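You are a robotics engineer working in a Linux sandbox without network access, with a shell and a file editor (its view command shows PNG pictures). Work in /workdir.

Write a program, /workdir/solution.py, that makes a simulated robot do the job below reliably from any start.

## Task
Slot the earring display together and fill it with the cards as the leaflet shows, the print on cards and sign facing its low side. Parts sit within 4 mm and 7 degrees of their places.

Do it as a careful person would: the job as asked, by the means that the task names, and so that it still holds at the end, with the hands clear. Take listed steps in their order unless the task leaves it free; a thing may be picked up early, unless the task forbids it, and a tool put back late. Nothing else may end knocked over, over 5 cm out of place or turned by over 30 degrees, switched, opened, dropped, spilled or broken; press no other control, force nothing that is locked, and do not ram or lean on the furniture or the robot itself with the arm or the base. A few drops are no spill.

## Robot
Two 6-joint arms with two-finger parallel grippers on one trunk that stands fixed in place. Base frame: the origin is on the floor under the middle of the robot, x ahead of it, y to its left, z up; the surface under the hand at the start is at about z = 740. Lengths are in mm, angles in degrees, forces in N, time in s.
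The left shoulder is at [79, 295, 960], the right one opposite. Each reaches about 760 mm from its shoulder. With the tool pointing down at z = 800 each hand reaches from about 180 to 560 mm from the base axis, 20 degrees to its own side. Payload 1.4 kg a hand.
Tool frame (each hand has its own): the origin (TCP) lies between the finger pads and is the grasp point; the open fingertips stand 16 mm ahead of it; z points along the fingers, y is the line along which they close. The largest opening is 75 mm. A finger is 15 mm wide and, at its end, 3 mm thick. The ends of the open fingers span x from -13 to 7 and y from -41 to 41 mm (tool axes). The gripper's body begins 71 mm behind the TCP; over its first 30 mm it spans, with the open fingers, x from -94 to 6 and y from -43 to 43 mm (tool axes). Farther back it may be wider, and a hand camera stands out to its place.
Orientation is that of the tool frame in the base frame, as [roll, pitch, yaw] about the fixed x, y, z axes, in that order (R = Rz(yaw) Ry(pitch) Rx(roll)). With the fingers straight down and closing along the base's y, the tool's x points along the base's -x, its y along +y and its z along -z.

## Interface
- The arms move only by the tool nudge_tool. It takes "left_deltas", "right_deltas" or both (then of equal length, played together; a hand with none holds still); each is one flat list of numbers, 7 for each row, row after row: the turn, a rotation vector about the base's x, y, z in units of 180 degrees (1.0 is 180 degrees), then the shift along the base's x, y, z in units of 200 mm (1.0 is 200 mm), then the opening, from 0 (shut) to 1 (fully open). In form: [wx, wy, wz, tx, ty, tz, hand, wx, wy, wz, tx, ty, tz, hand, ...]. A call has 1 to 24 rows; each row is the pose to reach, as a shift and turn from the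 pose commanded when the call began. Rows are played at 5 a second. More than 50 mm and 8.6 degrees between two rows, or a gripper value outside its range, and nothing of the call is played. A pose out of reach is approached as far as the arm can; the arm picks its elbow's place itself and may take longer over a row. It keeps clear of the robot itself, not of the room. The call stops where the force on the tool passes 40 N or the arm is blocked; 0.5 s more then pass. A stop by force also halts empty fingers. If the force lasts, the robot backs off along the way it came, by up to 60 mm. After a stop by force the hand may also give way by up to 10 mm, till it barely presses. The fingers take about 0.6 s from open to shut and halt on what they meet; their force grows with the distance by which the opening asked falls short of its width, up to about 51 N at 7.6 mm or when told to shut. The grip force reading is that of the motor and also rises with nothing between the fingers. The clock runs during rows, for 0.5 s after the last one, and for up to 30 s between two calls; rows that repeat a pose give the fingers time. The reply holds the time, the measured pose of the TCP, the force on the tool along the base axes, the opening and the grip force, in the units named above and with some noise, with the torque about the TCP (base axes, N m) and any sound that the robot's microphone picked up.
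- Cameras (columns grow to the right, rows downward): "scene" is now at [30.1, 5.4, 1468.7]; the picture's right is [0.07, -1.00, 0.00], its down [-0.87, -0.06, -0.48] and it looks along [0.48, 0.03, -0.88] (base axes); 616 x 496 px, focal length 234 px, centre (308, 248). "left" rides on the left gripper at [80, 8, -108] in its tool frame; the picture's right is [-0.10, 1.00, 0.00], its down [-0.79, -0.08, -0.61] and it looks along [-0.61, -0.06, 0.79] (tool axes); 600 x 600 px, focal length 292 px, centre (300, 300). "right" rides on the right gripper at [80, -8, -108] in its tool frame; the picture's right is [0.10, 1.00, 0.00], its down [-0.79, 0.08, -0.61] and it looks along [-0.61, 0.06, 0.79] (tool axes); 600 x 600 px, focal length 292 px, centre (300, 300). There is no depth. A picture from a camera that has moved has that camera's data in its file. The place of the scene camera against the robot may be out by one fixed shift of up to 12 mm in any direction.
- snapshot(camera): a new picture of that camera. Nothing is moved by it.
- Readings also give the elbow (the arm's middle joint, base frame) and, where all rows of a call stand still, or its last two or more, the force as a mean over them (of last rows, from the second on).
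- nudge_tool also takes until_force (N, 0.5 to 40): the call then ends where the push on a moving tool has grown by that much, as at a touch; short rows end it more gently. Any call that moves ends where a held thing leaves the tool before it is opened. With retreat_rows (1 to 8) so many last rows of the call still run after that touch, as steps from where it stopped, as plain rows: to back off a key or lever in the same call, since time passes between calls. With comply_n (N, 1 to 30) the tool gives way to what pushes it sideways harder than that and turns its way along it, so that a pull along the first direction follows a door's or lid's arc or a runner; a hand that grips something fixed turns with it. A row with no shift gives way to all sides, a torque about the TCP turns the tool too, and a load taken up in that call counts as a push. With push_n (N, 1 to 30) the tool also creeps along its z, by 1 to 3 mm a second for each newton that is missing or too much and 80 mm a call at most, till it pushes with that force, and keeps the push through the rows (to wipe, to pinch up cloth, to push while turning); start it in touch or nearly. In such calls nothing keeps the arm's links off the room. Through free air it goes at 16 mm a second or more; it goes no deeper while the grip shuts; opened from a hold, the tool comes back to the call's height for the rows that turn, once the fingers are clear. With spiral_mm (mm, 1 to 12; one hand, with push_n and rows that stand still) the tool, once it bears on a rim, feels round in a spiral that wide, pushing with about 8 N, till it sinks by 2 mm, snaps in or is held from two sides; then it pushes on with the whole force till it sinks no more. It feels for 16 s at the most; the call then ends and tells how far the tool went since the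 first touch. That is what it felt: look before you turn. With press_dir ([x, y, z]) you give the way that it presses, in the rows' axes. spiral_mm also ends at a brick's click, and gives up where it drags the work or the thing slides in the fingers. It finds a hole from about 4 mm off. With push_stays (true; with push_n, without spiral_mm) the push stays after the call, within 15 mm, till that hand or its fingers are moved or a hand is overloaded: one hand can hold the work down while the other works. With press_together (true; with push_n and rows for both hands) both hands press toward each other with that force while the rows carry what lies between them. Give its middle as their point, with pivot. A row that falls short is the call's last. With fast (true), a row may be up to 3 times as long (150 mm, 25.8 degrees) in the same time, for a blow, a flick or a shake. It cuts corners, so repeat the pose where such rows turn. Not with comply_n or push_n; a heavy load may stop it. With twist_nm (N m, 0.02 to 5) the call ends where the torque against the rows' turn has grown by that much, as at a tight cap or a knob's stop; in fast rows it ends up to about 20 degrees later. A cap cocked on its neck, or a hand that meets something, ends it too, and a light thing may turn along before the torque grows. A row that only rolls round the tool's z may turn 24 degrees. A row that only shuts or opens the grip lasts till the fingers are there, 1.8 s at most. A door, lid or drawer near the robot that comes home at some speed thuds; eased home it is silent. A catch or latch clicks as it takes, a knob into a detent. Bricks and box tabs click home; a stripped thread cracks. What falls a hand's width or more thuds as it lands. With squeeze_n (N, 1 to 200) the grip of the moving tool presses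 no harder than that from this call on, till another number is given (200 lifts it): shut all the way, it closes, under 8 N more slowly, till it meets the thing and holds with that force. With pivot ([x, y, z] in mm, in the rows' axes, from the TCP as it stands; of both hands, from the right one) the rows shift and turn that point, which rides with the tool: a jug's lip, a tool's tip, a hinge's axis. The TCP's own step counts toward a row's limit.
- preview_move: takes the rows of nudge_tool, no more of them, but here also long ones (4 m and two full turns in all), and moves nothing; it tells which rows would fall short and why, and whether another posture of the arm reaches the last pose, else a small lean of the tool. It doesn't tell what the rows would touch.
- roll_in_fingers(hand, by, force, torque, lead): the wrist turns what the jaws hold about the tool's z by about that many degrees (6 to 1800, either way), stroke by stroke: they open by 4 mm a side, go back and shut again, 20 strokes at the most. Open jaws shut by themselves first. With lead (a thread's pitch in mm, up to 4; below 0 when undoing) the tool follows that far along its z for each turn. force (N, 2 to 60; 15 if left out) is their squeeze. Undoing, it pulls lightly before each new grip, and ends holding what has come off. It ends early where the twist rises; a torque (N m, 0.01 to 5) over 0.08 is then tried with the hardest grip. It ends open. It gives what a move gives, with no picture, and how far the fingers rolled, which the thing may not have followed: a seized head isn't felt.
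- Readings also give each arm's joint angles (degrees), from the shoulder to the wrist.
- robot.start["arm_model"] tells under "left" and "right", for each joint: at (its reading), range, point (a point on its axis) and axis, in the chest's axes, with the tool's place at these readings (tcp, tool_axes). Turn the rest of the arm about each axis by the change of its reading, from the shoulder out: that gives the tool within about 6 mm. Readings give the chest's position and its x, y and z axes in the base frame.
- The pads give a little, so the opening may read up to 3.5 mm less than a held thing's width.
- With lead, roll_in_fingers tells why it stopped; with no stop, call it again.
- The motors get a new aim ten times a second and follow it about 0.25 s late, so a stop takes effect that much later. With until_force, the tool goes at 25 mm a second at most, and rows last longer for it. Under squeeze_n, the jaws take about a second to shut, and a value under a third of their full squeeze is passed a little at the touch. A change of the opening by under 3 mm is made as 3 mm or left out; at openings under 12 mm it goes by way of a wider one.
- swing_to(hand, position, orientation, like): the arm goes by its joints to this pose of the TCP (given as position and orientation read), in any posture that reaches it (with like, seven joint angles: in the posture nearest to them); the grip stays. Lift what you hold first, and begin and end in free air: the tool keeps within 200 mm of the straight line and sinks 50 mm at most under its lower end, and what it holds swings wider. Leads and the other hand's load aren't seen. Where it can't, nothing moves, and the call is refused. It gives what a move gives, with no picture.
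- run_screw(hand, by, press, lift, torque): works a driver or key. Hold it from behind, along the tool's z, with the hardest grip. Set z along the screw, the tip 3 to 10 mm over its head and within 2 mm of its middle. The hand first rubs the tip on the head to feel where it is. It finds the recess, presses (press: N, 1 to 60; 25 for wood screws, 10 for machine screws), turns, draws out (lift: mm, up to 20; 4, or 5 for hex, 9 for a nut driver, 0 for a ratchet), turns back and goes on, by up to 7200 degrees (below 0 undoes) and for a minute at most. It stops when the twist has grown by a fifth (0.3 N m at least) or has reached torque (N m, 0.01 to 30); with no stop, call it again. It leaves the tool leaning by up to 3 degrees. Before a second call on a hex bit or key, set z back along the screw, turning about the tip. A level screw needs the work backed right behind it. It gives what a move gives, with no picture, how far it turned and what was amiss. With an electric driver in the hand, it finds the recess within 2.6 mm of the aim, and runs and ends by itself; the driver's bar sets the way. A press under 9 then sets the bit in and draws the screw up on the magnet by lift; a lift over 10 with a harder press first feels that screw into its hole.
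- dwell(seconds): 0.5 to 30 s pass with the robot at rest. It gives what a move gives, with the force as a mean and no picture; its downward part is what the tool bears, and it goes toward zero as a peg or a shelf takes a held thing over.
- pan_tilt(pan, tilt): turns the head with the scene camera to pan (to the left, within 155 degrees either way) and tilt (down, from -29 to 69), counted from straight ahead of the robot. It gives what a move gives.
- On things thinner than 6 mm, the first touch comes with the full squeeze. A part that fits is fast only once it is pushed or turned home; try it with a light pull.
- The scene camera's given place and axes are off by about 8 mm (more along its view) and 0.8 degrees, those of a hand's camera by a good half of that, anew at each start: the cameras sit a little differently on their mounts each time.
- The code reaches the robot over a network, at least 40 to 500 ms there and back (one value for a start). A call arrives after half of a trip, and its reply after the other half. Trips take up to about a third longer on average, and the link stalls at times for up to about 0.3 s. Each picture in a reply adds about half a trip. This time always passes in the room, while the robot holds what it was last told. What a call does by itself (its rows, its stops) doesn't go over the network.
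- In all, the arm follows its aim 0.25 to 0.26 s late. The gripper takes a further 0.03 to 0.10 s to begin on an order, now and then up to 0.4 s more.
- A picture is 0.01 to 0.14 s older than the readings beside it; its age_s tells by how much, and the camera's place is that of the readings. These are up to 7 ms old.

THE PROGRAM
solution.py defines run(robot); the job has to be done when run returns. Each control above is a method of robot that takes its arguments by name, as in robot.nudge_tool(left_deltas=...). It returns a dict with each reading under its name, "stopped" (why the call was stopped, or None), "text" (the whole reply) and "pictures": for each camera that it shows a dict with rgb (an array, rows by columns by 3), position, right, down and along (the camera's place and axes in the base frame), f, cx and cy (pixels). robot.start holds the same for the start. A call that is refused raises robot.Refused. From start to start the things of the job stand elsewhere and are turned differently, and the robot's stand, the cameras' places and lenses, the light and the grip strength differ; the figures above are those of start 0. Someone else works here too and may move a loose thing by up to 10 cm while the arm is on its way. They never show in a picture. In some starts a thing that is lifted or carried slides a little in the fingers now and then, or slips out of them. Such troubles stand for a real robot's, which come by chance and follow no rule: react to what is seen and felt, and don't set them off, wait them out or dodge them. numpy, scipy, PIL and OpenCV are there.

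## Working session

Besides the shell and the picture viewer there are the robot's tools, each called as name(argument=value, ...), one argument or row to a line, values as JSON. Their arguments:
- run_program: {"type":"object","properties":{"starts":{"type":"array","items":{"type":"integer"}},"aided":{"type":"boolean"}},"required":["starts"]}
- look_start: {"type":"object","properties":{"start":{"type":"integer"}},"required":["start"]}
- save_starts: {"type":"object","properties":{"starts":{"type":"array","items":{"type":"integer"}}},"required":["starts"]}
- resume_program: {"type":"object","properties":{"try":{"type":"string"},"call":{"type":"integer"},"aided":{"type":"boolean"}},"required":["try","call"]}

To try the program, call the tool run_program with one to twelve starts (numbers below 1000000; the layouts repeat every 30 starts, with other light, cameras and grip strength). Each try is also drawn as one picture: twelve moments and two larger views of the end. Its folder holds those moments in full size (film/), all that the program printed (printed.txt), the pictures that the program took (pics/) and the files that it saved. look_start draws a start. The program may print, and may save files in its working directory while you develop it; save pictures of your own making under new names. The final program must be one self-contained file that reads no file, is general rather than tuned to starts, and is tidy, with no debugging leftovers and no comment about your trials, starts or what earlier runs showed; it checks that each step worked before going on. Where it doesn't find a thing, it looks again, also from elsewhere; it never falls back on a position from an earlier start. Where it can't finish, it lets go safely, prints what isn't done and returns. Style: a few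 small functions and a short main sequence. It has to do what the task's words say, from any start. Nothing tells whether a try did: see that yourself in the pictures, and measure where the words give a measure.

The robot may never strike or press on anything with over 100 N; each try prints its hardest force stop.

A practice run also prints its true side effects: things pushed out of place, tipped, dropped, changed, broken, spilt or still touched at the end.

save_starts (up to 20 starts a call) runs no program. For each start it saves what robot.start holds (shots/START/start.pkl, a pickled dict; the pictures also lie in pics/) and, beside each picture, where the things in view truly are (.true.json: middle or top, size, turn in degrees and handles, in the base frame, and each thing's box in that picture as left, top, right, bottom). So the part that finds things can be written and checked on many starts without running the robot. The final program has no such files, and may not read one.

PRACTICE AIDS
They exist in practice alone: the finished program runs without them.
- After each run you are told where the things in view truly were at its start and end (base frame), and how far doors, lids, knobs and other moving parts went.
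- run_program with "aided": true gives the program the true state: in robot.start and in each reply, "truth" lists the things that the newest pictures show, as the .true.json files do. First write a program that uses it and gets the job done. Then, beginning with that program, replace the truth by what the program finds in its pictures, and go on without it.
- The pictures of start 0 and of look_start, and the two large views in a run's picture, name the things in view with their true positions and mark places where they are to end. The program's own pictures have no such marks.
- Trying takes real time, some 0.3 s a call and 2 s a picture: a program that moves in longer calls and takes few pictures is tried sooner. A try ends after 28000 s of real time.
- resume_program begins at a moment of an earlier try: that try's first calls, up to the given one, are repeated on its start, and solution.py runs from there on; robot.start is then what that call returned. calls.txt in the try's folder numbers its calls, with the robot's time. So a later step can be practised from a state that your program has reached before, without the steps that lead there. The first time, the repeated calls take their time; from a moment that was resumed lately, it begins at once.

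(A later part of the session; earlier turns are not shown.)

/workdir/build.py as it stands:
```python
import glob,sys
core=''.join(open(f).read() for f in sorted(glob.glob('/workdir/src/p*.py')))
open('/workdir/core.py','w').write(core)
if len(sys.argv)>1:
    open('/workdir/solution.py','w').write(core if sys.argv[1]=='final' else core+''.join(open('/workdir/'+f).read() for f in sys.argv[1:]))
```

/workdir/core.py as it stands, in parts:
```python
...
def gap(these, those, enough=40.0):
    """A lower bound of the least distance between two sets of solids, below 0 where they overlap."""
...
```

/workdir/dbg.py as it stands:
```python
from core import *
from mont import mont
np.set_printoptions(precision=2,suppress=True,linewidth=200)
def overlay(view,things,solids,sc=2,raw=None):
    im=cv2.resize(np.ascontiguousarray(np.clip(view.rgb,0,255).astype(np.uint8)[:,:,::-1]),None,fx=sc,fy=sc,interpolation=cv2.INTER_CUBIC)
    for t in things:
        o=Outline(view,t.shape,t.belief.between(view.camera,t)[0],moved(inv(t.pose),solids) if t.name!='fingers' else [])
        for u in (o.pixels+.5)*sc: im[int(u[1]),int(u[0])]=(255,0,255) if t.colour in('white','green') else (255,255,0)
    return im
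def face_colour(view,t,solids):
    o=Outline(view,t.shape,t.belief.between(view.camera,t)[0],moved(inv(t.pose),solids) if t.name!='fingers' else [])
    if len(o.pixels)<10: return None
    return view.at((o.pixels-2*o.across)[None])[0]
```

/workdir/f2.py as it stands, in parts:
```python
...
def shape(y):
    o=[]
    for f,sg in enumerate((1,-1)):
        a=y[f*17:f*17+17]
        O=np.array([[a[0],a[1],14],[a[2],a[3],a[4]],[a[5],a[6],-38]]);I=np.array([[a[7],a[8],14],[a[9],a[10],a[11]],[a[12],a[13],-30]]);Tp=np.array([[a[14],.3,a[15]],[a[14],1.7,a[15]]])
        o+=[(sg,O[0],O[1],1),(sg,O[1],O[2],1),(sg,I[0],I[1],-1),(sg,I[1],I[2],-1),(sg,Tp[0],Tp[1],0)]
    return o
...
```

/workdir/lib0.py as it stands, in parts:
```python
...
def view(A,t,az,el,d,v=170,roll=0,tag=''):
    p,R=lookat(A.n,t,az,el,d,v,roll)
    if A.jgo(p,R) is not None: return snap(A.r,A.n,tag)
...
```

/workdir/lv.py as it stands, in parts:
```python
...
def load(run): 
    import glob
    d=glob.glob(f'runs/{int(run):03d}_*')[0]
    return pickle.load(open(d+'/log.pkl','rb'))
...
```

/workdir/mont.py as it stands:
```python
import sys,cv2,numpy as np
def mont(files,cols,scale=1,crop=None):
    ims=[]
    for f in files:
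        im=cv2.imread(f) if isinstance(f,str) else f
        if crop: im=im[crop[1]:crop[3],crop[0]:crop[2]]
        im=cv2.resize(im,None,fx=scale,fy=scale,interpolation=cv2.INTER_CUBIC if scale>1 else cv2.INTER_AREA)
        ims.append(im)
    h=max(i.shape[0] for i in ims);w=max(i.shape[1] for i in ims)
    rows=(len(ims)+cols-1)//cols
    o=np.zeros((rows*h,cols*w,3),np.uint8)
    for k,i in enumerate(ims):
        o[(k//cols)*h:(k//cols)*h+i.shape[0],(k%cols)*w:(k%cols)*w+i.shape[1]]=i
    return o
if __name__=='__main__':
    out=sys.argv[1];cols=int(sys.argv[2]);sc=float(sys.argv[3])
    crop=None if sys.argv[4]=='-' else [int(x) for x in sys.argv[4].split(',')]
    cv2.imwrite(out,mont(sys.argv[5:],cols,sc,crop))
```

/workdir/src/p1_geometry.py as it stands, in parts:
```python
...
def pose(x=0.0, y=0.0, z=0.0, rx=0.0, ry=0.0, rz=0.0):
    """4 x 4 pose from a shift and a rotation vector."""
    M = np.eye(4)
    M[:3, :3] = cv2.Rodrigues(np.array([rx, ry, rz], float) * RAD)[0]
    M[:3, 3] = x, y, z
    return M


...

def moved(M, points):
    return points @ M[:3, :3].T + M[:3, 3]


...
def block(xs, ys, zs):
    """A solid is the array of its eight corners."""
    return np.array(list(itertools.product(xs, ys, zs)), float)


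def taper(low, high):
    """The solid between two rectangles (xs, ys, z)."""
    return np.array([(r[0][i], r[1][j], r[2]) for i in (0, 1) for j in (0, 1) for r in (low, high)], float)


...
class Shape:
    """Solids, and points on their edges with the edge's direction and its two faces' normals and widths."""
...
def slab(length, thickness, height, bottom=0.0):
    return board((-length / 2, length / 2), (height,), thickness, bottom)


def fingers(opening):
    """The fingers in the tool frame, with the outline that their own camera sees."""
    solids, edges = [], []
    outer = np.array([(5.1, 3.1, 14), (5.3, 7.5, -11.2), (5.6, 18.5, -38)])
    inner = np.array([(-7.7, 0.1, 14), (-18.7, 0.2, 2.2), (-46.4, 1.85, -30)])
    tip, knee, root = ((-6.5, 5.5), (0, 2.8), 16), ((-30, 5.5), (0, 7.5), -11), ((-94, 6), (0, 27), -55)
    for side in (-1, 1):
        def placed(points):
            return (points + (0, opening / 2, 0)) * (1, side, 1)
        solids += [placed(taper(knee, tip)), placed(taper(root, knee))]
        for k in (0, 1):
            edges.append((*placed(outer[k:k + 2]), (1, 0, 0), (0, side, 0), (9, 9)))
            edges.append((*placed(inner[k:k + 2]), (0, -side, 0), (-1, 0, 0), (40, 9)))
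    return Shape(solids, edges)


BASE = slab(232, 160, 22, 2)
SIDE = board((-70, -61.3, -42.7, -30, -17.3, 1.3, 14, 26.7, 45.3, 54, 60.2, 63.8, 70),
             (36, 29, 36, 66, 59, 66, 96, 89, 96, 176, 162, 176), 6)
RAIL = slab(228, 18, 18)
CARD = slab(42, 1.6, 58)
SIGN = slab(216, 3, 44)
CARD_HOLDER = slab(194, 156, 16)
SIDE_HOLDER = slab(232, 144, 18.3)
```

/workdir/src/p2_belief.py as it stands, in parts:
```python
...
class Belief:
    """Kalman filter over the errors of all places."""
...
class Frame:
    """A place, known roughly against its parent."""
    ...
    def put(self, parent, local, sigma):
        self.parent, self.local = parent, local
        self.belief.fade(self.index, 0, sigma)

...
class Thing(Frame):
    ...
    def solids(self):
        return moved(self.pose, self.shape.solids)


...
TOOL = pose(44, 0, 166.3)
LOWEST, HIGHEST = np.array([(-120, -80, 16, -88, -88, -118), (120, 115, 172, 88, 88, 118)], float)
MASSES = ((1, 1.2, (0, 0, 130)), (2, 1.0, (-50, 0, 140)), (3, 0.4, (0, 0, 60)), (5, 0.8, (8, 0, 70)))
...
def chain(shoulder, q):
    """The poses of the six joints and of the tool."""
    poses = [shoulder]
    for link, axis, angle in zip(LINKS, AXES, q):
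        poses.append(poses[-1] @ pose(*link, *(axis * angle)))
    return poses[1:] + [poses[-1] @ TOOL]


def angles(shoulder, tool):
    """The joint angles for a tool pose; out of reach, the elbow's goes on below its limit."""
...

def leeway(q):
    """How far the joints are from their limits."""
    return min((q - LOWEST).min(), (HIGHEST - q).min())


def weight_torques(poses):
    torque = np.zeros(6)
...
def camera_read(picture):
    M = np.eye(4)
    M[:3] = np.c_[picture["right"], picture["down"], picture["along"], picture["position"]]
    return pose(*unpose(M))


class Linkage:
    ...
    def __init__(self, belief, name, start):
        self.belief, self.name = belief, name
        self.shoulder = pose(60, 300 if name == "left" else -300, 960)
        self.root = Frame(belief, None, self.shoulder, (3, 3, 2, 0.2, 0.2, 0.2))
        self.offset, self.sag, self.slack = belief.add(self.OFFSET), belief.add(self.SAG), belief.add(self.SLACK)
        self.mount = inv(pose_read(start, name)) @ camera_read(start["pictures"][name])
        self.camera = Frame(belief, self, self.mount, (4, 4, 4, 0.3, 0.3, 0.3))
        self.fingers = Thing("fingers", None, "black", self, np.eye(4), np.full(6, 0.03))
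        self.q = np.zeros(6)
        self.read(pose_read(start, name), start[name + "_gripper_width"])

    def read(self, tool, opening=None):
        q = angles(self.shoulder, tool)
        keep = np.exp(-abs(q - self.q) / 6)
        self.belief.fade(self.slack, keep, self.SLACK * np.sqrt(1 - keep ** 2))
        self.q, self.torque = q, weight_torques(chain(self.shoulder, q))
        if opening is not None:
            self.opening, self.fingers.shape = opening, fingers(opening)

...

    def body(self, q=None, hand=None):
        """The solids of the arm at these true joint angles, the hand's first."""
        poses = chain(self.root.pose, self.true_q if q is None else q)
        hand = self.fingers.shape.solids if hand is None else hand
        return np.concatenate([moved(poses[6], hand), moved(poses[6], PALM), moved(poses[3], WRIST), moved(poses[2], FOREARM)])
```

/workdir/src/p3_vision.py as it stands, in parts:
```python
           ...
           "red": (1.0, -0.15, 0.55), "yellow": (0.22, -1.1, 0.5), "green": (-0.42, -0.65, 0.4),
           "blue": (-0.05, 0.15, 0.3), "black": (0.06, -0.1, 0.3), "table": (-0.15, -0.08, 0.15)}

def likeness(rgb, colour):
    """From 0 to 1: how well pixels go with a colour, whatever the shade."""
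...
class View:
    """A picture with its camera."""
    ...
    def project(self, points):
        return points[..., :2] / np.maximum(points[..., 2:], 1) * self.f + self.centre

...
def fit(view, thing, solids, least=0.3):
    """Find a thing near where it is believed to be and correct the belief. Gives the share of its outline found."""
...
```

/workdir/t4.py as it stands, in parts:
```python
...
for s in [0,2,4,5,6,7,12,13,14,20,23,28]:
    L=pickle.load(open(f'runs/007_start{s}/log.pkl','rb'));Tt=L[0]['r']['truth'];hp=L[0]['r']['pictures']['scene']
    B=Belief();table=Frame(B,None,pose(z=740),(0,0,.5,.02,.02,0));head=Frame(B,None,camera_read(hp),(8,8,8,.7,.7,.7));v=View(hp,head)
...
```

```bash
cd /workdir && cat > e1.py <<'E'
from dbg import *;import pickle
im=np.full((1200,1800,3),255,np.uint8)
for row,(s,n) in enumerate([(9,'left'),(9,'right'),(14,'left'),(14,'right')]):
    L=[e for e in pickle.load(open(f'runs/008_start{s}/log.pkl','rb')) if e[0]==n]
    c=np.array([e[2] for e in L]);q=np.array([e[3] for e in L]);hold=np.array([e[1] for e in L]);dq=np.diff(q,axis=0);lag=(c-q)[1:];h=hold[1:]
    print(s,n,'dwell drift',dq[h==0].std(0),'zero cmd',dq[(abs(np.diff(c,axis=0)).max(1)==0)&(h>0)].std(0))
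    for sg in(1,-1):
        print('  ',sg,np.array([lag[sg*dq[:,j]>.2,j].mean() for j in range(6)]),np.array([lag[sg*dq[:,j]>.2,j].std() for j in range(6)]))
    for j in range(6):
        cx,cy=j*300+150,row*300+150;cv2.line(im,(cx-140,cy),(cx+140,cy),(200,200,200));cv2.line(im,(cx,cy-140),(cx,cy+140),(200,200,200))
        for a,b,hh in zip(dq[:,j],lag[:,j],h): cv2.circle(im,(int(cx+a*70),int(cy-b*90)),2,{0:(0,0,0),1:(0,0,255),2:(0,160,0),4:(255,0,0)}[hh],-1)
cv2.imwrite('v/a.png',im)
E
python3 e1.py; head -30 runs/008_start9/calls.txt | cut -c1-120 | tail -8
```

```text
9 left dwell drift [0.01 0.04 0.05 0.05 0.05 0.04] zero cmd [0.02 0.03 0.05 0.04 0.04 0.01]
   1 [ 0.03  0.54  0.23 -0.27 -0.57  0.14] [0.1  0.25 0.3  0.54 0.51 0.2 ]
   -1 [-0.04 -0.78 -0.79 -0.64 -0.53 -0.16] [0.14 0.26 0.41 0.52 0.26 0.2 ]
9 right dwell drift [0.02 0.04 0.03 0.03 0.03 0.06] zero cmd [0.04 0.05 0.05 0.07 0.03 0.04]
   1 [-0.    0.5   0.02  0.12  0.34  0.18] [0.13 0.27 0.22 0.27 0.1  0.3 ]
   -1 [-0.05 -0.6  -0.26 -0.15  0.04 -0.2 ] [0.12 0.17 0.26 0.18 0.13 0.21]
14 left dwell drift [0.03 0.04 0.04 0.08 0.04 0.06] zero cmd [0.02 0.02 0.06 0.03 0.01 0.02]
   1 [0.18 0.48 0.21 0.19 0.1  0.08] [0.14 0.18 0.26 0.24 0.13 0.18]
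   -1 [-0.12 -0.72 -0.34 -0.19 -0.24 -0.3 ] [0.05 0.15 0.26 0.25 0.13 0.15]
14 right dwell drift [0.03 0.04 0.04 0.06 0.04 0.07] zero cmd [0.05 0.05 0.05 0.06 0.03 0.03]
   1 [0.03 0.64 0.07 0.27 0.2  0.23] [0.13 0.24 0.27 0.17 0.06 0.16]
   -1 [-0.07 -0.62 -0.46 -0.16 -0.14 -0.12] [0.12 0.17 0.18 0.23 0.12 0.17]
23 31.0 s nudge_tool
24 32.4 s nudge_tool
25 33.3 s nudge_tool
26 34.3 s nudge_tool
27 35.2 s nudge_tool
28 36.0 s nudge_tool
29 36.8 s nudge_tool
30 40.3 s dwell
```

View /workdir/v/a.png

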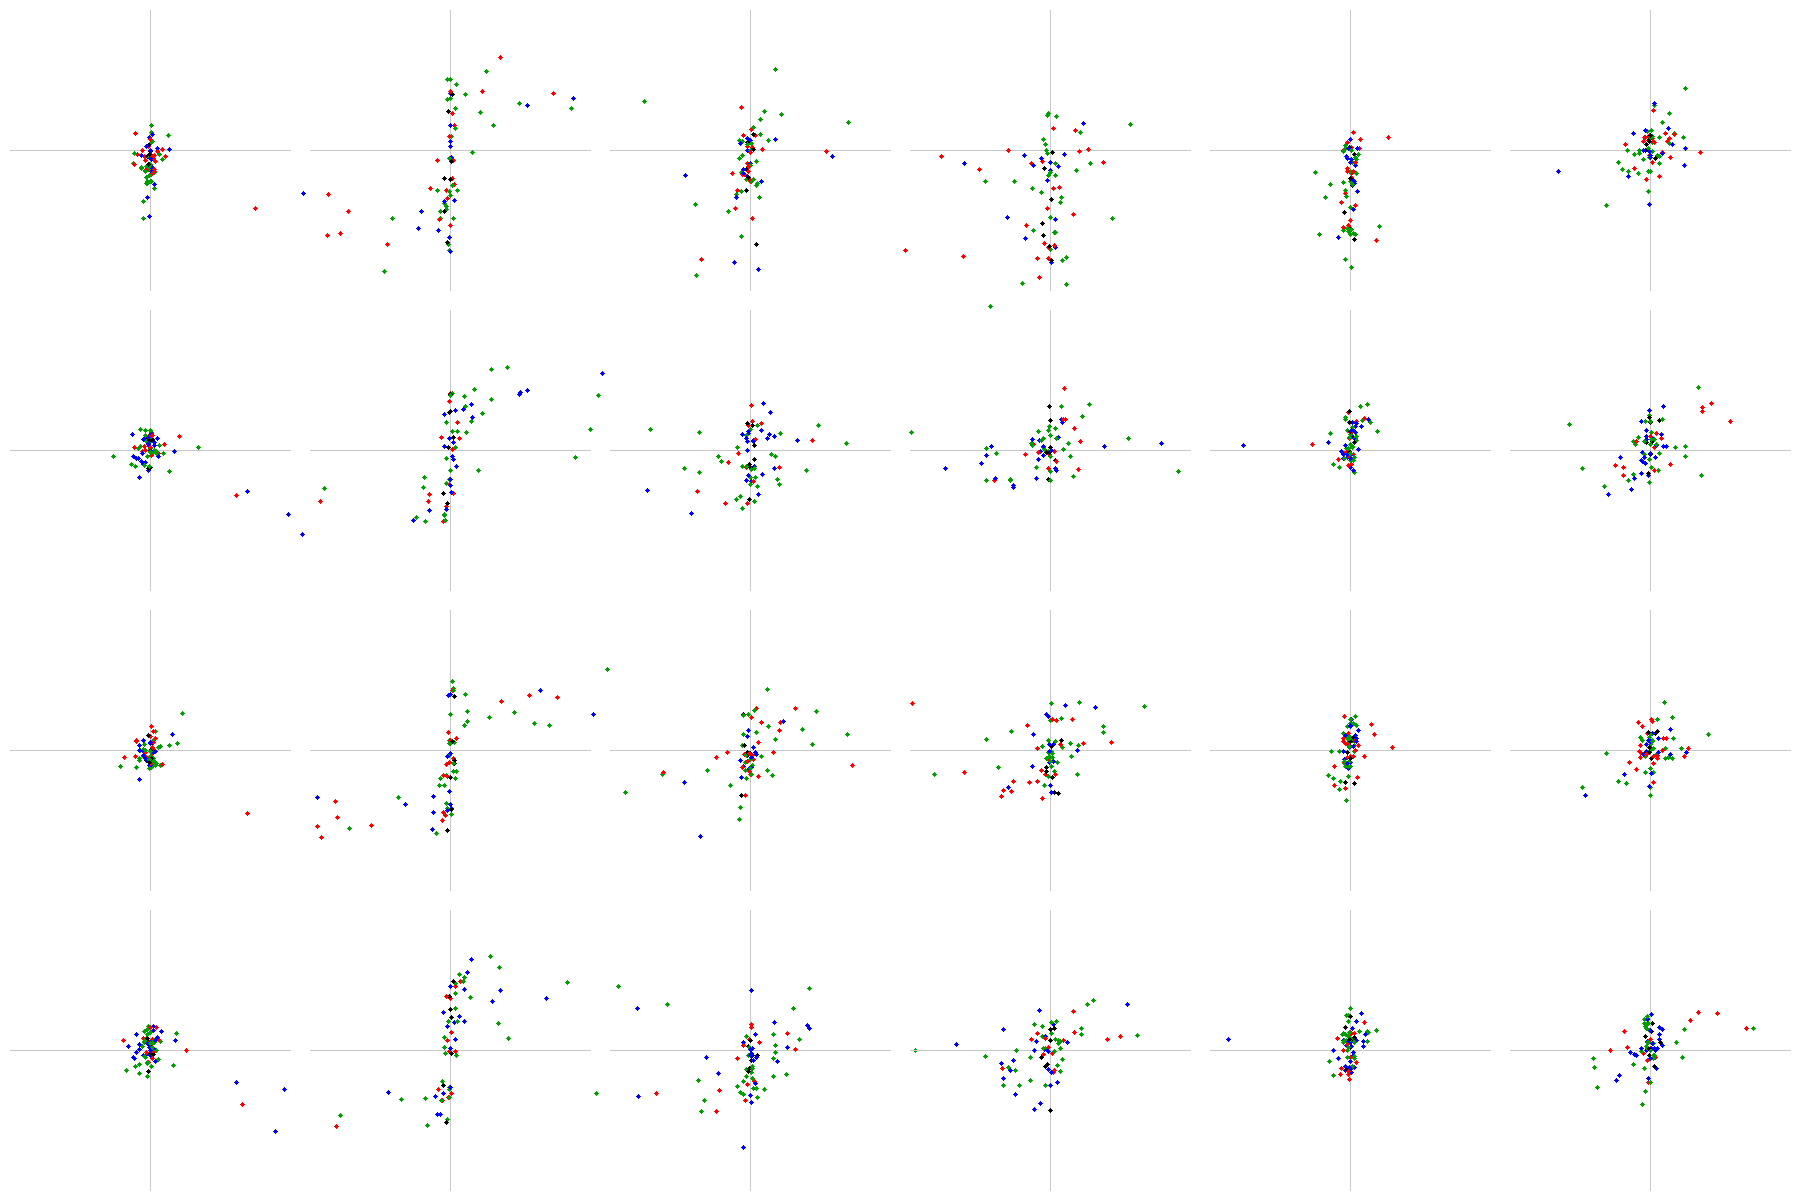

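```bash
cd /workdir && cat > e2.py <<'E'
from dbg import *;import pickle
im=np.full((1320,1800,3),255,np.uint8)
for col,(s,n) in enumerate([(9,'left'),(14,'right')]):
    L=[e for e in pickle.load(open(f'runs/008_start{s}/log.pkl','rb')) if e[0]==n]
    c=np.array([e[2] for e in L]);q=np.array([e[3] for e in L]);x=col*900+20+np.arange(len(c))*11
    for j in range(6):
        sc=[160,30,50,50,80,70][j];m=q[:,j].mean();cy=j*220+110
        for a,k in((c,(0,0,255)),(q,(255,0,0))):
            cv2.polylines(im,[np.c_[x,cy-(a[:,j]-m)*sc].astype(np.int32)],False,k,1,cv2.LINE_AA)
            for u,v in zip(x,cy-(a[:,j]-m)*sc): cv2.circle(im,(int(u),int(v)),2,k,-1)
        cv2.line(im,(col*900+8,cy-sc//2),(col*900+8,cy+sc//2),(0,0,0),2)
cv2.imwrite('v/a.png',im)
E
python3 e2.py
```

```text
(no output)
```

View /workdir/v/a.png

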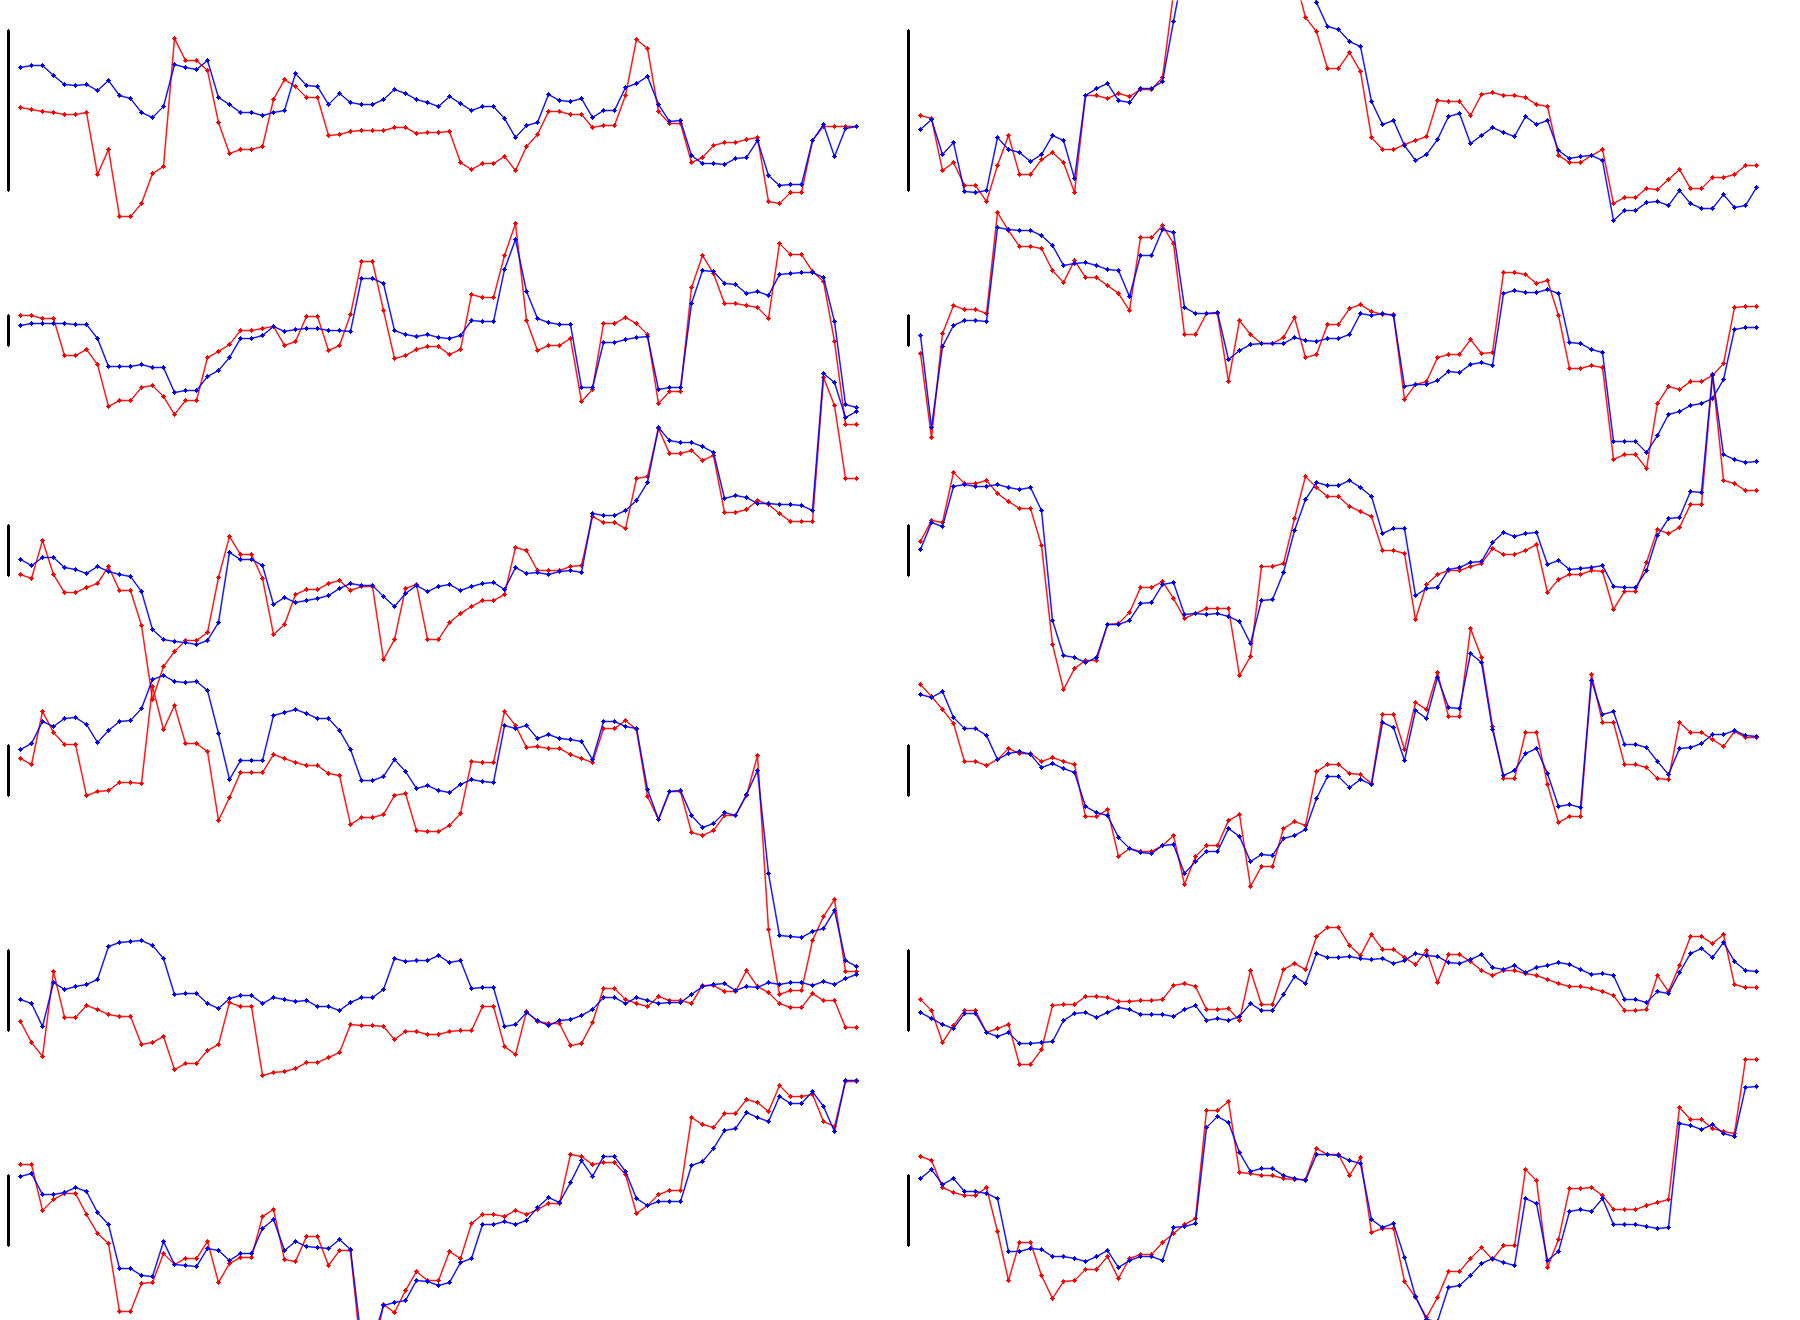

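```bash
cd /workdir
python3 - <<'E'
s=open('src/p1_geometry.py').read()
a=s.index('def fingers(opening):');b=s.index('BASE = slab')
s=s[:a]+'''def jaws(opening):
    """The fingers' solids in the tool frame."""
    tip, knee, root = ((-6.5, 5.5), (0, 2.8), 16), ((-30, 5.5), (0, 7.5), -11), ((-94, 6), (0, 27), -55)
    finger = np.array([taper(knee, tip), taper(root, knee)]) + (0, opening / 2, 0)
    return np.concatenate([finger, finger * (1, -1, 1)])


def fingers(opening):
    """The fingers, with the outline that their own camera sees."""
    outer = np.array([(5.1, 3.1, 14), (5.3, 7.5, -11.2), (5.6, 18.5, -38)]) + (0, opening / 2, 0)
    inner = np.array([(-7.7, 0.1, 14), (-18.7, 0.2, 2.2), (-46.4, 1.85, -30)]) + (0, opening / 2, 0)
    edges = []
    for side, k in itertools.product((-1, 1), (0, 1)):
        edges.append((*outer[k:k + 2] * (1, side, 1), (1, 0, 0), (0, side, 0), (9, 9)))
        edges.append((*inner[k:k + 2] * (1, side, 1), (0, -side, 0), (-1, 0, 0), (40, 9)))
    return Shape(jaws(opening), edges)


'''+s[b:].replace('slab(42, 1.6, 58)','slab(42, 1.5, 58)')
s=s.replace('''def moved(M, points):''','''def raised(M, height):
    return pose(z=height) @ M


def moved(M, points):''')
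open('src/p1_geometry.py','w').write(s)
s=open('src/p2_belief.py').read()
s=s.replace("(-120, -80, 16, -88, -88, -118), (120, 115, 172, 88, 88, 118)","(-120, -80, 28, -87, -87, -117), (120, 115, 168, 87, 87, 117)")
s=s.replace('''def leeway(q):
    """How far the joints are from their limits."""
    return min((q - LOWEST).min(), (HIGHEST - q).min())


''','')
s=s.replace('''    def body(self, q=None, hand=None):
        """The solids of the arm at these true joint angles, the hand's first."""
        poses = chain(self.root.pose, self.true_q if q is None else q)
        hand = self.fingers.shape.solids if hand is None else hand
''','''    def joints(self, tool):
        return angles(self.root.pose, tool)

    def tool(self, q):
        return chain(self.root.pose, q)[-1]

    def leeway(self, q):
        """How far these true joint angles are from the limits."""
        q = q - self.belief.x[self.offset]
        return min((q - LOWEST).min(), (HIGHEST - q).min())

    def body(self, q, hand):
        """The solids of the arm at these true joint angles: the hand's, two of the palm, the camera, the links."""
        poses = chain(self.root.pose, q)
''')
open('src/p2_belief.py','w').write(s)
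s=open('src/p3_vision.py').read()
s=s.replace('"table": (-0.15, -0.08, 0.15)','"table": (-0.12, -0.10, 0.16)')
s+='''

# ---------------------------------------------------------------- finding things on the table

TABLE_Z = 740.0
CELL = 3.0
CORNER = np.array([90.0, -750.0])
CELLS = np.stack(np.meshgrid(np.arange(300), np.arange(500), indexing="ij"), 2) * CELL + CORNER


def cell_of(points):
    index = np.clip(np.round((points[..., :2] - CORNER) / CELL).astype(int), 0, np.array(CELLS.shape[:2]) - 1)
    return index[..., 0], index[..., 1]


def grown(mask, size):
    cells = 2 * int(abs(size) / CELL) + 1
    disc = cv2.getStructuringElement(cv2.MORPH_ELLIPSE, (cells, cells))
    return (cv2.dilate if size > 0 else cv2.erode)(mask.astype(np.float32), disc)


def from_above(view, height, solids):
    """The picture laid on a level over the table, and the cells that the solids leave in sight."""
    world = inv(view.camera.pose)
    points = moved(world, np.dstack([CELLS, np.full(CELLS.shape[:2], TABLE_Z + height)]))
    pixels = view.project(points).astype(np.float32)
    sight = np.ones(view.rgb.shape[:2], np.uint8)
    for corners in moved(world, solids):
        if corners[:, 2].min() > 5:
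            cv2.fillConvexPoly(sight, cv2.convexHull(view.project(corners).round().astype(np.int32)), 0)
    sight = cv2.remap(sight, pixels[..., 0], pixels[..., 1], cv2.INTER_NEAREST)
    return view.at(pixels), (sight > 0) & (points[..., 2] > 50)


def candidates(view, thing, solids, allowed, count=5):
    """The likeliest places on the table of a block of this thing's size and colour."""
    length, width, height = thing.shape.size
    rgb, sight = from_above(view, height, solids)
    like, table = likeness(rgb, thing.colour), likeness(rgb, "table")
    shade = rgb[..., 1] / np.average(rgb[..., 1], weights=table * sight + 1e-9)
    like *= np.clip((0.95 - shade if thing.colour == "walnut" else shade - 0.45) / 0.25, 0, 1)
    signed = ((like - table) * sight).astype(np.float32)
    reach = int(np.hypot(length, width) / 2 / CELL) + 8
    offsets = np.dstack(np.mgrid[-reach:reach + 1, -reach:reach + 1]) * CELL
    yaws, scores = np.arange(0, 180, 3), []
    for yaw in yaws:
        outside = (abs(offsets @ pose(rz=yaw)[:2, :2]) - (length / 2, width / 2)).max(2)
        inside, ring = (outside < -1) & (outside > -30), (outside > 4) & (outside < 16)
        scores.append(cv2.filter2D(signed, -1, inside / inside.sum() - ring / ring.sum(), borderType=cv2.BORDER_CONSTANT))
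    best, turn, places = np.max(scores, 0) * allowed, np.argmax(scores, 0), []
    for _ in range(count):
        at = np.unravel_index(best.argmax(), best.shape)
        if best[at] > 0.5:
            places.append(pose(*CELLS[at], rz=yaws[turn[at]]))
        best[norm(CELLS - CELLS[at], axis=2) < 0.5 * width + 15] = 0
    return places


def lay_of_land(view, known):
    """Where the table is free to lay things on, and how high unknown things may stand."""
    rgb, sight = from_above(view, 0, known)
    green = likeness(rgb, "table") > 0.4
    shade = rgb[..., 1] / np.median(rgb[..., 1][green])
    green &= (shade > 0.5) & (shade < 1.35)
    free = np.maximum(grown(grown(green, -4), 4), grown(~sight & (abs(CELLS[..., 1]) < 650), 7))
    free = grown(grown(free, 13), -13).astype(np.uint8)
    labels, stats = cv2.connectedComponentsWithStats(free)[1:3]
    free = labels == 1 + stats[1:, cv2.CC_STAT_AREA].argmax()
    top = cv2.fillConvexPoly(np.zeros(free.shape, np.uint8), cv2.convexHull(cv2.findNonZero(free.astype(np.uint8))), 1)
    eye = view.camera.pose[:3, 3]
    standing, heights = ~free, np.zeros(free.shape)
    for height in range(20, 301, 20):
        heights[standing] = height
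        standing = standing & ~free[cell_of(eye[:2] + (CELLS - eye[:2]) / (1 - height / (eye[2] - TABLE_Z)))]
    beyond = cv2.distanceTransform(1 - top, cv2.DIST_L2, 3) * CELL
    heights = np.where(top, heights, np.clip(1.5 * beyond - 50, 30, 220))
    heights[CELLS[..., 0] < CELLS[..., 0][free].min() + 45] *= 0
    return free, TABLE_Z + grown(heights, 7)
'''
open('src/p3_vision.py','w').write(s)
E
python3 build.py; cat > t5.py <<'E'
from dbg import *;import pickle,time
ims=[]
PL=np.array([block((-75,160),(-420,420),(870,895))])
for s in [0,2,4,5,6,7,12,13,14,20,23,28]:
    L=pickle.load(open(f'runs/007_start{s}/log.pkl','rb'));Tt=L[0]['r']['truth'];hp=L[0]['r']['pictures']['scene'];t0=time.time()
    B=Belief();table=Frame(B,None,pose(z=740),(0,0,.5,.02,.02,0));head=Frame(B,None,camera_read(hp),(7,7,11,.6,.6,.6));v=View(hp,head)
    TH=[];o=[]
    for n,sh,c in[('base',BASE,'walnut'),('sh',SIDE_HOLDER,'wood'),('ch',CARD_HOLDER,'wood')]+[('rail',RAIL,'wood')]*3:
        t=Thing(n,sh,c,table,np.eye(4),np.zeros(6));sol=np.concatenate([PL]+[k.solids for k in TH]);R=[]
        for M in candidates(v,t,sol,1):
            x,P=B.x.copy(),B.P.copy();t.put(table,M,(6,6,.1,.02,.02,2.5));q=fit(v,t,np.concatenate([sol,t.solids]));R.append((q or 0,M));B.x,B.P=x,P
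        o.append(n+str(np.array([r[0] for r in R])));t.put(table,max(R,key=lambda r:r[0])[1],(6,6,.1,.02,.02,2.5));fit(v,t,np.concatenate([sol,t.solids]));TH.append(t)
        if n=='sh':
            M=t.pose
            if M[0,0]<0: M=M@pose(rz=180)
            ex=[moved(M@pose(0,y,6),SIDE.solids) for y in(0,-52)]+[moved(M@pose(0,52,6),SIGN.solids)]
        if n=='ch': ex+=[moved(t.pose,np.array([block((-90,90),(-65,65),(0,64))]))]
    print(s,round(time.time()-t0,1),' '.join(o))
    free,H=lay_of_land(v,np.concatenate([k.solids for k in TH]+ex))
    im=from_above(v,0,PL)[0].astype(np.uint8)[...,::-1].copy();im[~free]=im[~free]//2+np.array([0,0,60],np.uint8)
    for t in TH: cv2.polylines(im,[np.array(cell_of(t.solids[0,[0,2,6,4]]))[::-1].T.astype(np.int32)],True,(0,255,255))
    ims.append(np.r_[im[::-1,::-1],cv2.applyColorMap(((H-740)*.8).astype(np.uint8),2)[::-2,::-1]])
cv2.imwrite('v/a.png',mont(ims,4,.9))
E
python3 t5.py
```

```text
0 5.7 base[0.84 0.49 0.41 0.41 0.35] sh[0.71 0.46 0.   0.   0.  ] ch[0.67 0.   0.   0.46 0.57] rail[0.71 0.79 0.82 0.71 0.52] rail[0.72 0.78 0.59 0.52 0.52] rail[0.73 0.52 0.58 0.49 0.43]
2 5.8 base[0.85 0.53 0.43 0.39 0.  ] sh[0.72 0.45 0.   0.   0.47] ch[0.68 0.57 0.   0.   0.  ] rail[0.86 0.82 0.86 0.54 0.52] rail[0.82 0.63 0.51 0.82 0.44] rail[0.64 0.55 0.43 0.44 0.37]
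4 5.4 base[0.87 0.49 0.43 0.45 0.  ] sh[0.74 0.49 0.   0.   0.  ] ch[0.71 0.   0.   0.   0.  ] rail[0.72 0.8  0.8  0.48 0.54] rail[0.8  0.71 0.54 0.48 0.8 ] rail[0.72 0.48 0.47 0.43 0.44]
5 5.2 base[0.85 0.54 0.49 0.35 0.4 ] sh[0.68 0.47 0.   0.   0.48] ch[0.73 0.   0.   0.51 0.  ] rail[0.8  0.74 0.74 0.81 0.54] rail[0.74 0.74 0.55 0.73 0.49] rail[0.74 0.55 0.7  0.5  0.51]
6 5.3 base[0.87 0.46 0.39 0.46 0.33] sh[0.71 0.51 0.   0.   0.  ] ch[0.74 0.   0.   0.   0.51] rail[0.82 0.86 0.81 0.86 0.54] rail[0.82 0.81 0.86 0.54 0.8 ] rail[0.81 0.49 0.48 0.42 0.43]
7 5.4 base[0.86 0.51 0.41 0.36 0.35] sh[0.68 0.47 0.   0.   0.31] ch[0.7  0.   0.   0.55 0.34] rail[0.83 0.84 0.82 0.55 0.85] rail[0.81 0.57 0.5  0.52 0.5 ] rail[0.8  0.76 0.6  0.34 0.55]
12 5.4 base[0.91 0.52 0.43 0.35 0.34] sh[0.74 0.48 0.46 0.   0.38] ch[0.72 0.51 0.52 0.44 0.  ] rail[0.76 0.81 0.8  0.52 0.75] rail[0.76 0.8  0.52 0.74 0.8 ] rail[0.76 0.75 0.52 0.55 0.48]
13 5.7 base[0.88 0.53 0.45 0.   0.32] sh[0.7  0.   0.   0.48 0.36] ch[0.67 0.   0.   0.   0.43] rail[0.78 0.81 0.72 0.51 0.81] rail[0.78 0.73 0.51 0.52 0.48] rail[0.46 0.79 0.   0.48 0.59]
14 5.5 base[0.82 0.53 0.44 0.   0.35] sh[0.69 0.41 0.   0.32 0.42] ch[0.66 0.   0.43 0.   0.32] rail[0.79 0.86 0.69 0.53 0.57] rail[0.79 0.69 0.57 0.53 0.47] rail[0.69 0.47 0.47 0.42 0.37]
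20 5.6 base[0.86 0.53 0.44 0.32 0.  ] sh[0.67 0.44 0.   0.   0.72] ch[0.67 0.48 0.   0.   0.  ] rail[0.77 0.81 0.69 0.47 0.77] rail[0.78 0.68 0.48 0.78 0.47] rail[0.68 0.49 0.61 0.62 0.46]
23 5.4 base[0.84 0.48 0.4  0.39 0.  ] sh[0.67 0.42 0.32 0.   0.  ] ch[0.64 0.   0.31 0.63 0.35] rail[0.69 0.64 0.5  0.53 0.47] rail[0.65 0.38 0.41 0.34 0.36] rail[0.37 0.49 0.   0.   0.  ]
28 5.3 base[0.83 0.53 0.39 0.38 0.  ] sh[0.67 0.46 0.5  0.   0.  ] ch[0.68 0.52 0.   0.  ] rail[0.84 0.72 0.81 0.84 0.58] rail[0.71 0.8  0.46 0.5  0.54] rail[0.71 0.47 0.5  0.47 0.47]
```

View /workdir/v/a.png

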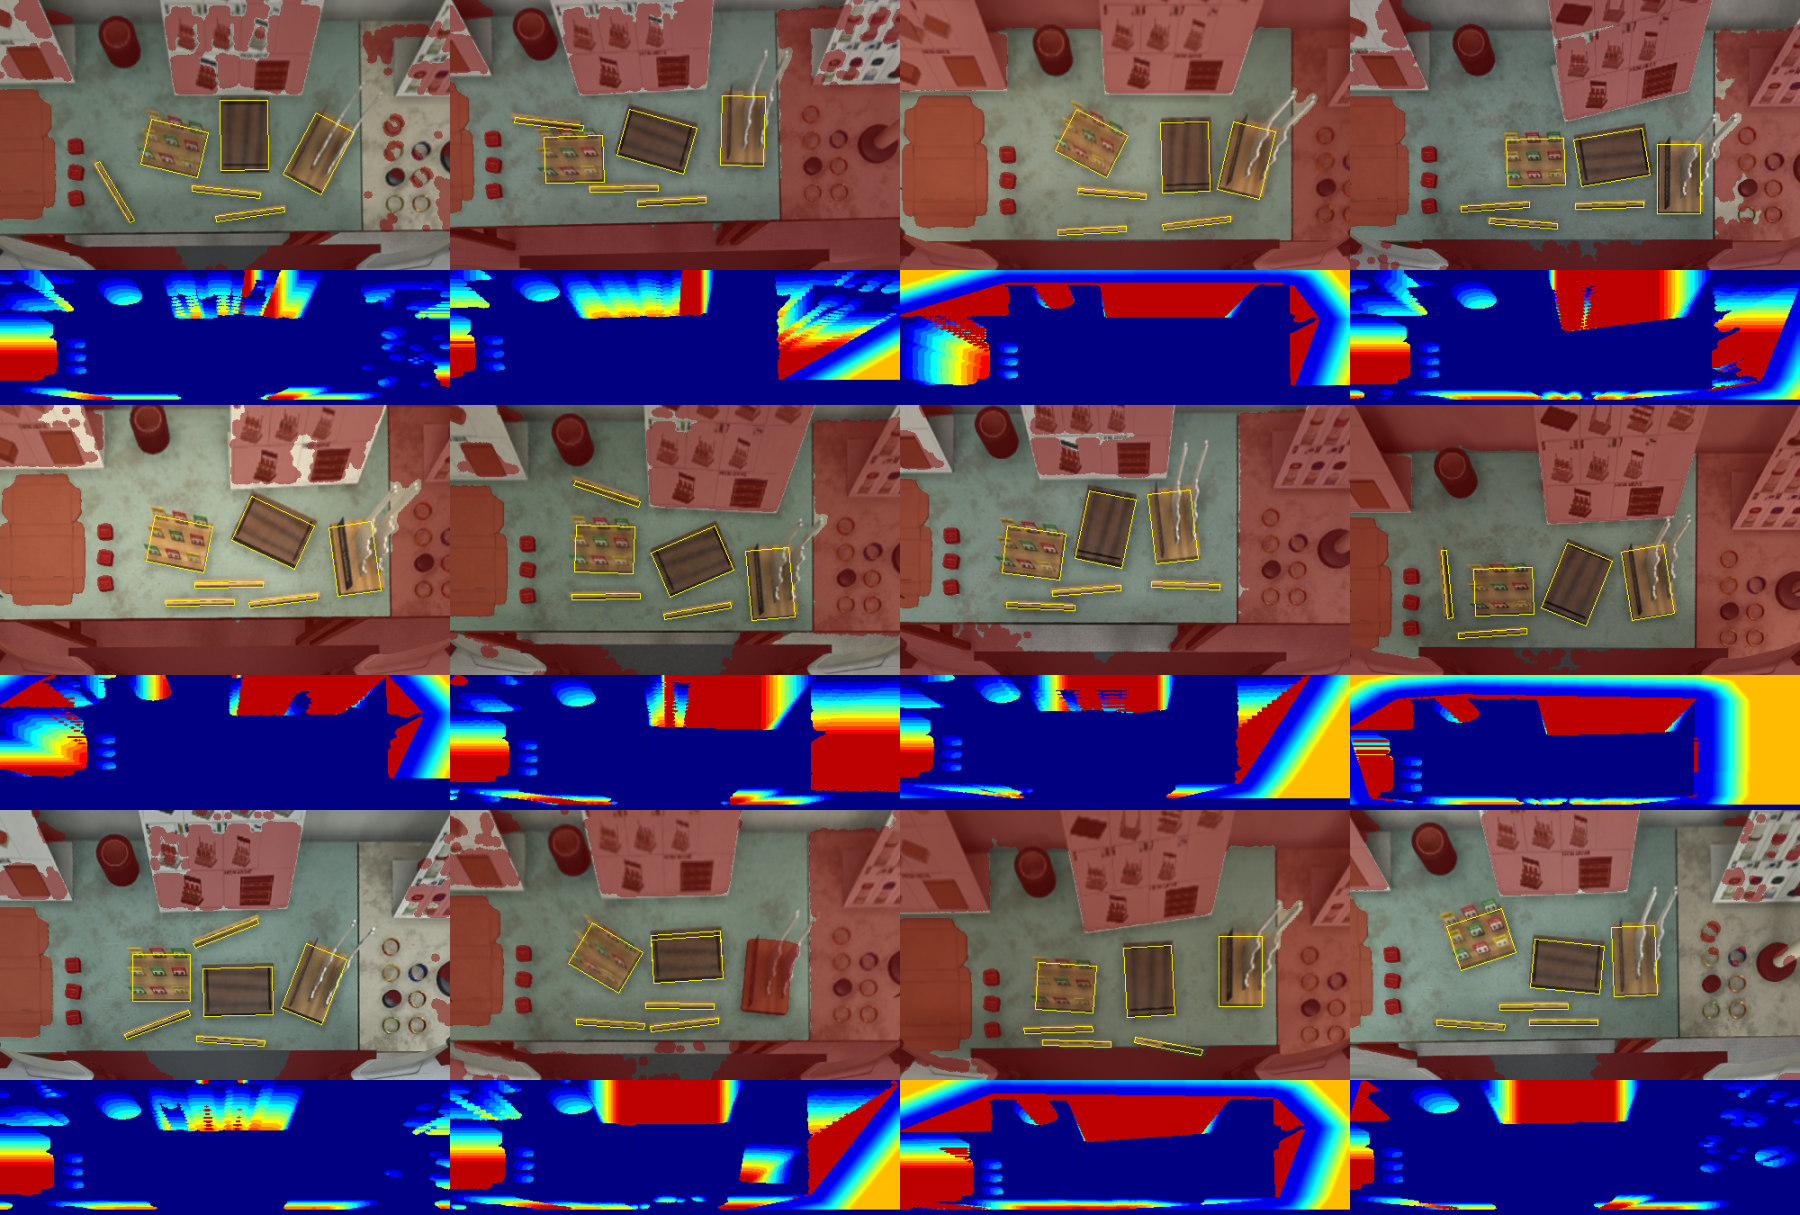

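```bash
cd /workdir && python3 - <<'E'
s=open('src/p3_vision.py').read()
a=s.index('def lay_of_land')
s=s[:a]+'''def lay_of_land(view, known):
    """Where the table is free to lay things on, and how high unknown things may stand on it and beside it."""
    rgb, sight = from_above(view, 0, known)
    logs = np.log(cv2.blur(rgb, (3, 3)) + 6)
    looks = logs - logs[..., 1:2] * (1, 0, 1)
    near = sight & (norm(CELLS - (430, 0), axis=2) < 330) & (likeness(rgb, "table") > 0.5)
    plain = (abs(looks - np.median(looks[near], 0)) < (0.065, 0.45, 0.1)).all(2)
    free = np.maximum(grown(grown(plain, -4), 4), grown(~sight & (abs(CELLS[..., 1]) < 650), 7))
    labels, stats = cv2.connectedComponentsWithStats(grown(grown(free, 13), -13).astype(np.uint8))[1:3]
    free = labels == 1 + stats[1:, cv2.CC_STAT_AREA].argmax()
    eye = view.camera.pose[:3, 3]
    standing, heights = ~free, np.zeros(free.shape)
    for height in range(20, 301, 20):
        heights[standing] = height
        standing = standing & ~free[cell_of(eye[:2] + (CELLS - eye[:2]) / (1 - height / (eye[2] - TABLE_Z)))]
    broad = grown(grown(free, -25), 25) > 0
    front = np.percentile(CELLS[broad.argmax(0), 0, 0][broad.any(0)], 50)
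    middle = CELLS[..., 1][broad & (CELLS[..., 0] < front + 150)]
    beside = np.maximum(middle.min() - CELLS[..., 1], CELLS[..., 1] - middle.max())
    heights = np.where(beside > -50, np.minimum(heights, np.clip(1.5 * beside - 50, 30, 220)), heights)
    heights[CELLS[..., 0] < front + 45] = 0
    return free, TABLE_Z + grown(heights, 7)
'''
s=s.replace("places.append(pose(*CELLS[at], rz=yaws[turn[at]]))","places.append((best[at], pose(*CELLS[at], rz=yaws[turn[at]])))")
s=s.replace("CELLS = np.stack(np.meshgrid(np.arange(300), np.arange(500), indexing=\"ij\"), 2) * CELL + CORNER","CELLS = np.dstack(np.mgrid[:300, :500]) * CELL + CORNER")
s=s.replace("cv2.filter2D(signed, -1, inside / inside.sum() - ring / ring.sum(), borderType=cv2.BORDER_CONSTANT))","cv2.filter2D(signed, -1, kernel, borderType=cv2.BORDER_CONSTANT))")
s=s.replace("        scores.append(cv2.filter2D","        kernel = (inside / inside.sum() - ring / ring.sum()).astype(np.float32)\n        scores.append(cv2.filter2D")
open('src/p3_vision.py','w').write(s)
t=open('t5.py').read()
t=t.replace("for M in candidates(v,t,sol,1):","for sc,M in candidates(v,t,sol,1):\n            if gap(moved(table.pose@M,t.shape.solids),sol)<-6: continue").replace("R.append((q or 0,M))","R.append(((q or 0)+sc/2,M,q,sc))").replace("np.array([r[0] for r in R])","np.array([r[3] for r in R[:3]])")
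open('t5.py','w').write(t)
E
python3 build.py; python3 t5.py
```

```text
0 5.4 base[1.81 1.09 0.92] sh[1.43 1.08 0.75] ch[1.34 0.89 0.76] rail[1.77 1.74 1.73] rail[1.76 1.73 1.52] rail[1.75 1.56 1.5 ]
2 5.9 base[1.86 1.18 0.83] sh[1.37 0.98 0.71] ch[1.23 0.6  0.59] rail[1.78 1.64 1.53] rail[1.64 1.42 1.42] rail[1.42 1.21 1.14]
4 5.7 base[1.71 0.98 0.83] sh[1.03 0.99 0.82] ch[1.21 0.82 0.74] rail[1.57 1.54 1.51] rail[1.57 1.51 1.38] rail[1.57 1.38 1.33]
5 5.9 base[1.74 1.26 0.86] sh[1.32 0.97 0.73] ch[1.35 0.82 0.72] rail[1.63 1.58 1.56] rail[1.59 1.55 1.4 ] rail[1.57 1.36 1.35]
6 5.4 base[1.57 1.02 0.72] sh[1.03 0.94 0.84] ch[1.25 0.76 0.76] rail[1.58 1.57 1.57] rail[1.58 1.56 1.37] rail[1.57 1.34 1.33]
7 5.7 base[1.79 1.21 0.86] sh[1.27 0.96 0.8 ] ch[1.26 0.91 0.87] rail[1.75 1.74 1.52] rail[1.76 1.52 1.52] rail[1.29 1.06 1.02]
12 5.5 base[1.87 1.12 0.94] sh[1.35 1.02 0.94] ch[1.34 0.62] rail[1.69 1.69 1.66] rail[1.7  1.67 1.51] rail[1.76 1.52 1.5 ]
13 6.0 base[1.76 1.14 0.96] sh[1.21 0.94 0.93] ch[1.31 0.88 0.77] rail[1.61 1.49 1.42] rail[1.49 1.3  1.26] rail[0.97 0.81]
14 6.0 base[1.77 1.17 0.84] sh[1.44 0.99 0.67] ch[1.37 0.74 0.65] rail[1.59 1.58 1.48] rail[1.58 1.39 1.37] rail[1.38 1.23 1.13]
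20 5.4 base[1.85 1.24 1.12] sh[1.31 1.07 0.78] ch[1.46 0.94 0.81] rail[1.79 1.72 1.7 ] rail[1.72 1.71 1.5 ] rail[1.72 1.48 1.46]
23 5.7 base[1.64 0.94 0.88] sh[0.91 0.89 0.77] ch[1.2  0.66 0.65] rail[1.5  1.31 1.31] rail[1.32 1.17 1.14] rail[0.91 0.88 0.84]
28 5.5 base[1.62 1.11 0.85] sh[1.4  0.91 0.67] ch[1.29 0.56] rail[1.82 1.72 1.66] rail[1.75 1.67 1.53] rail[1.76 1.52 1.5 ]
```

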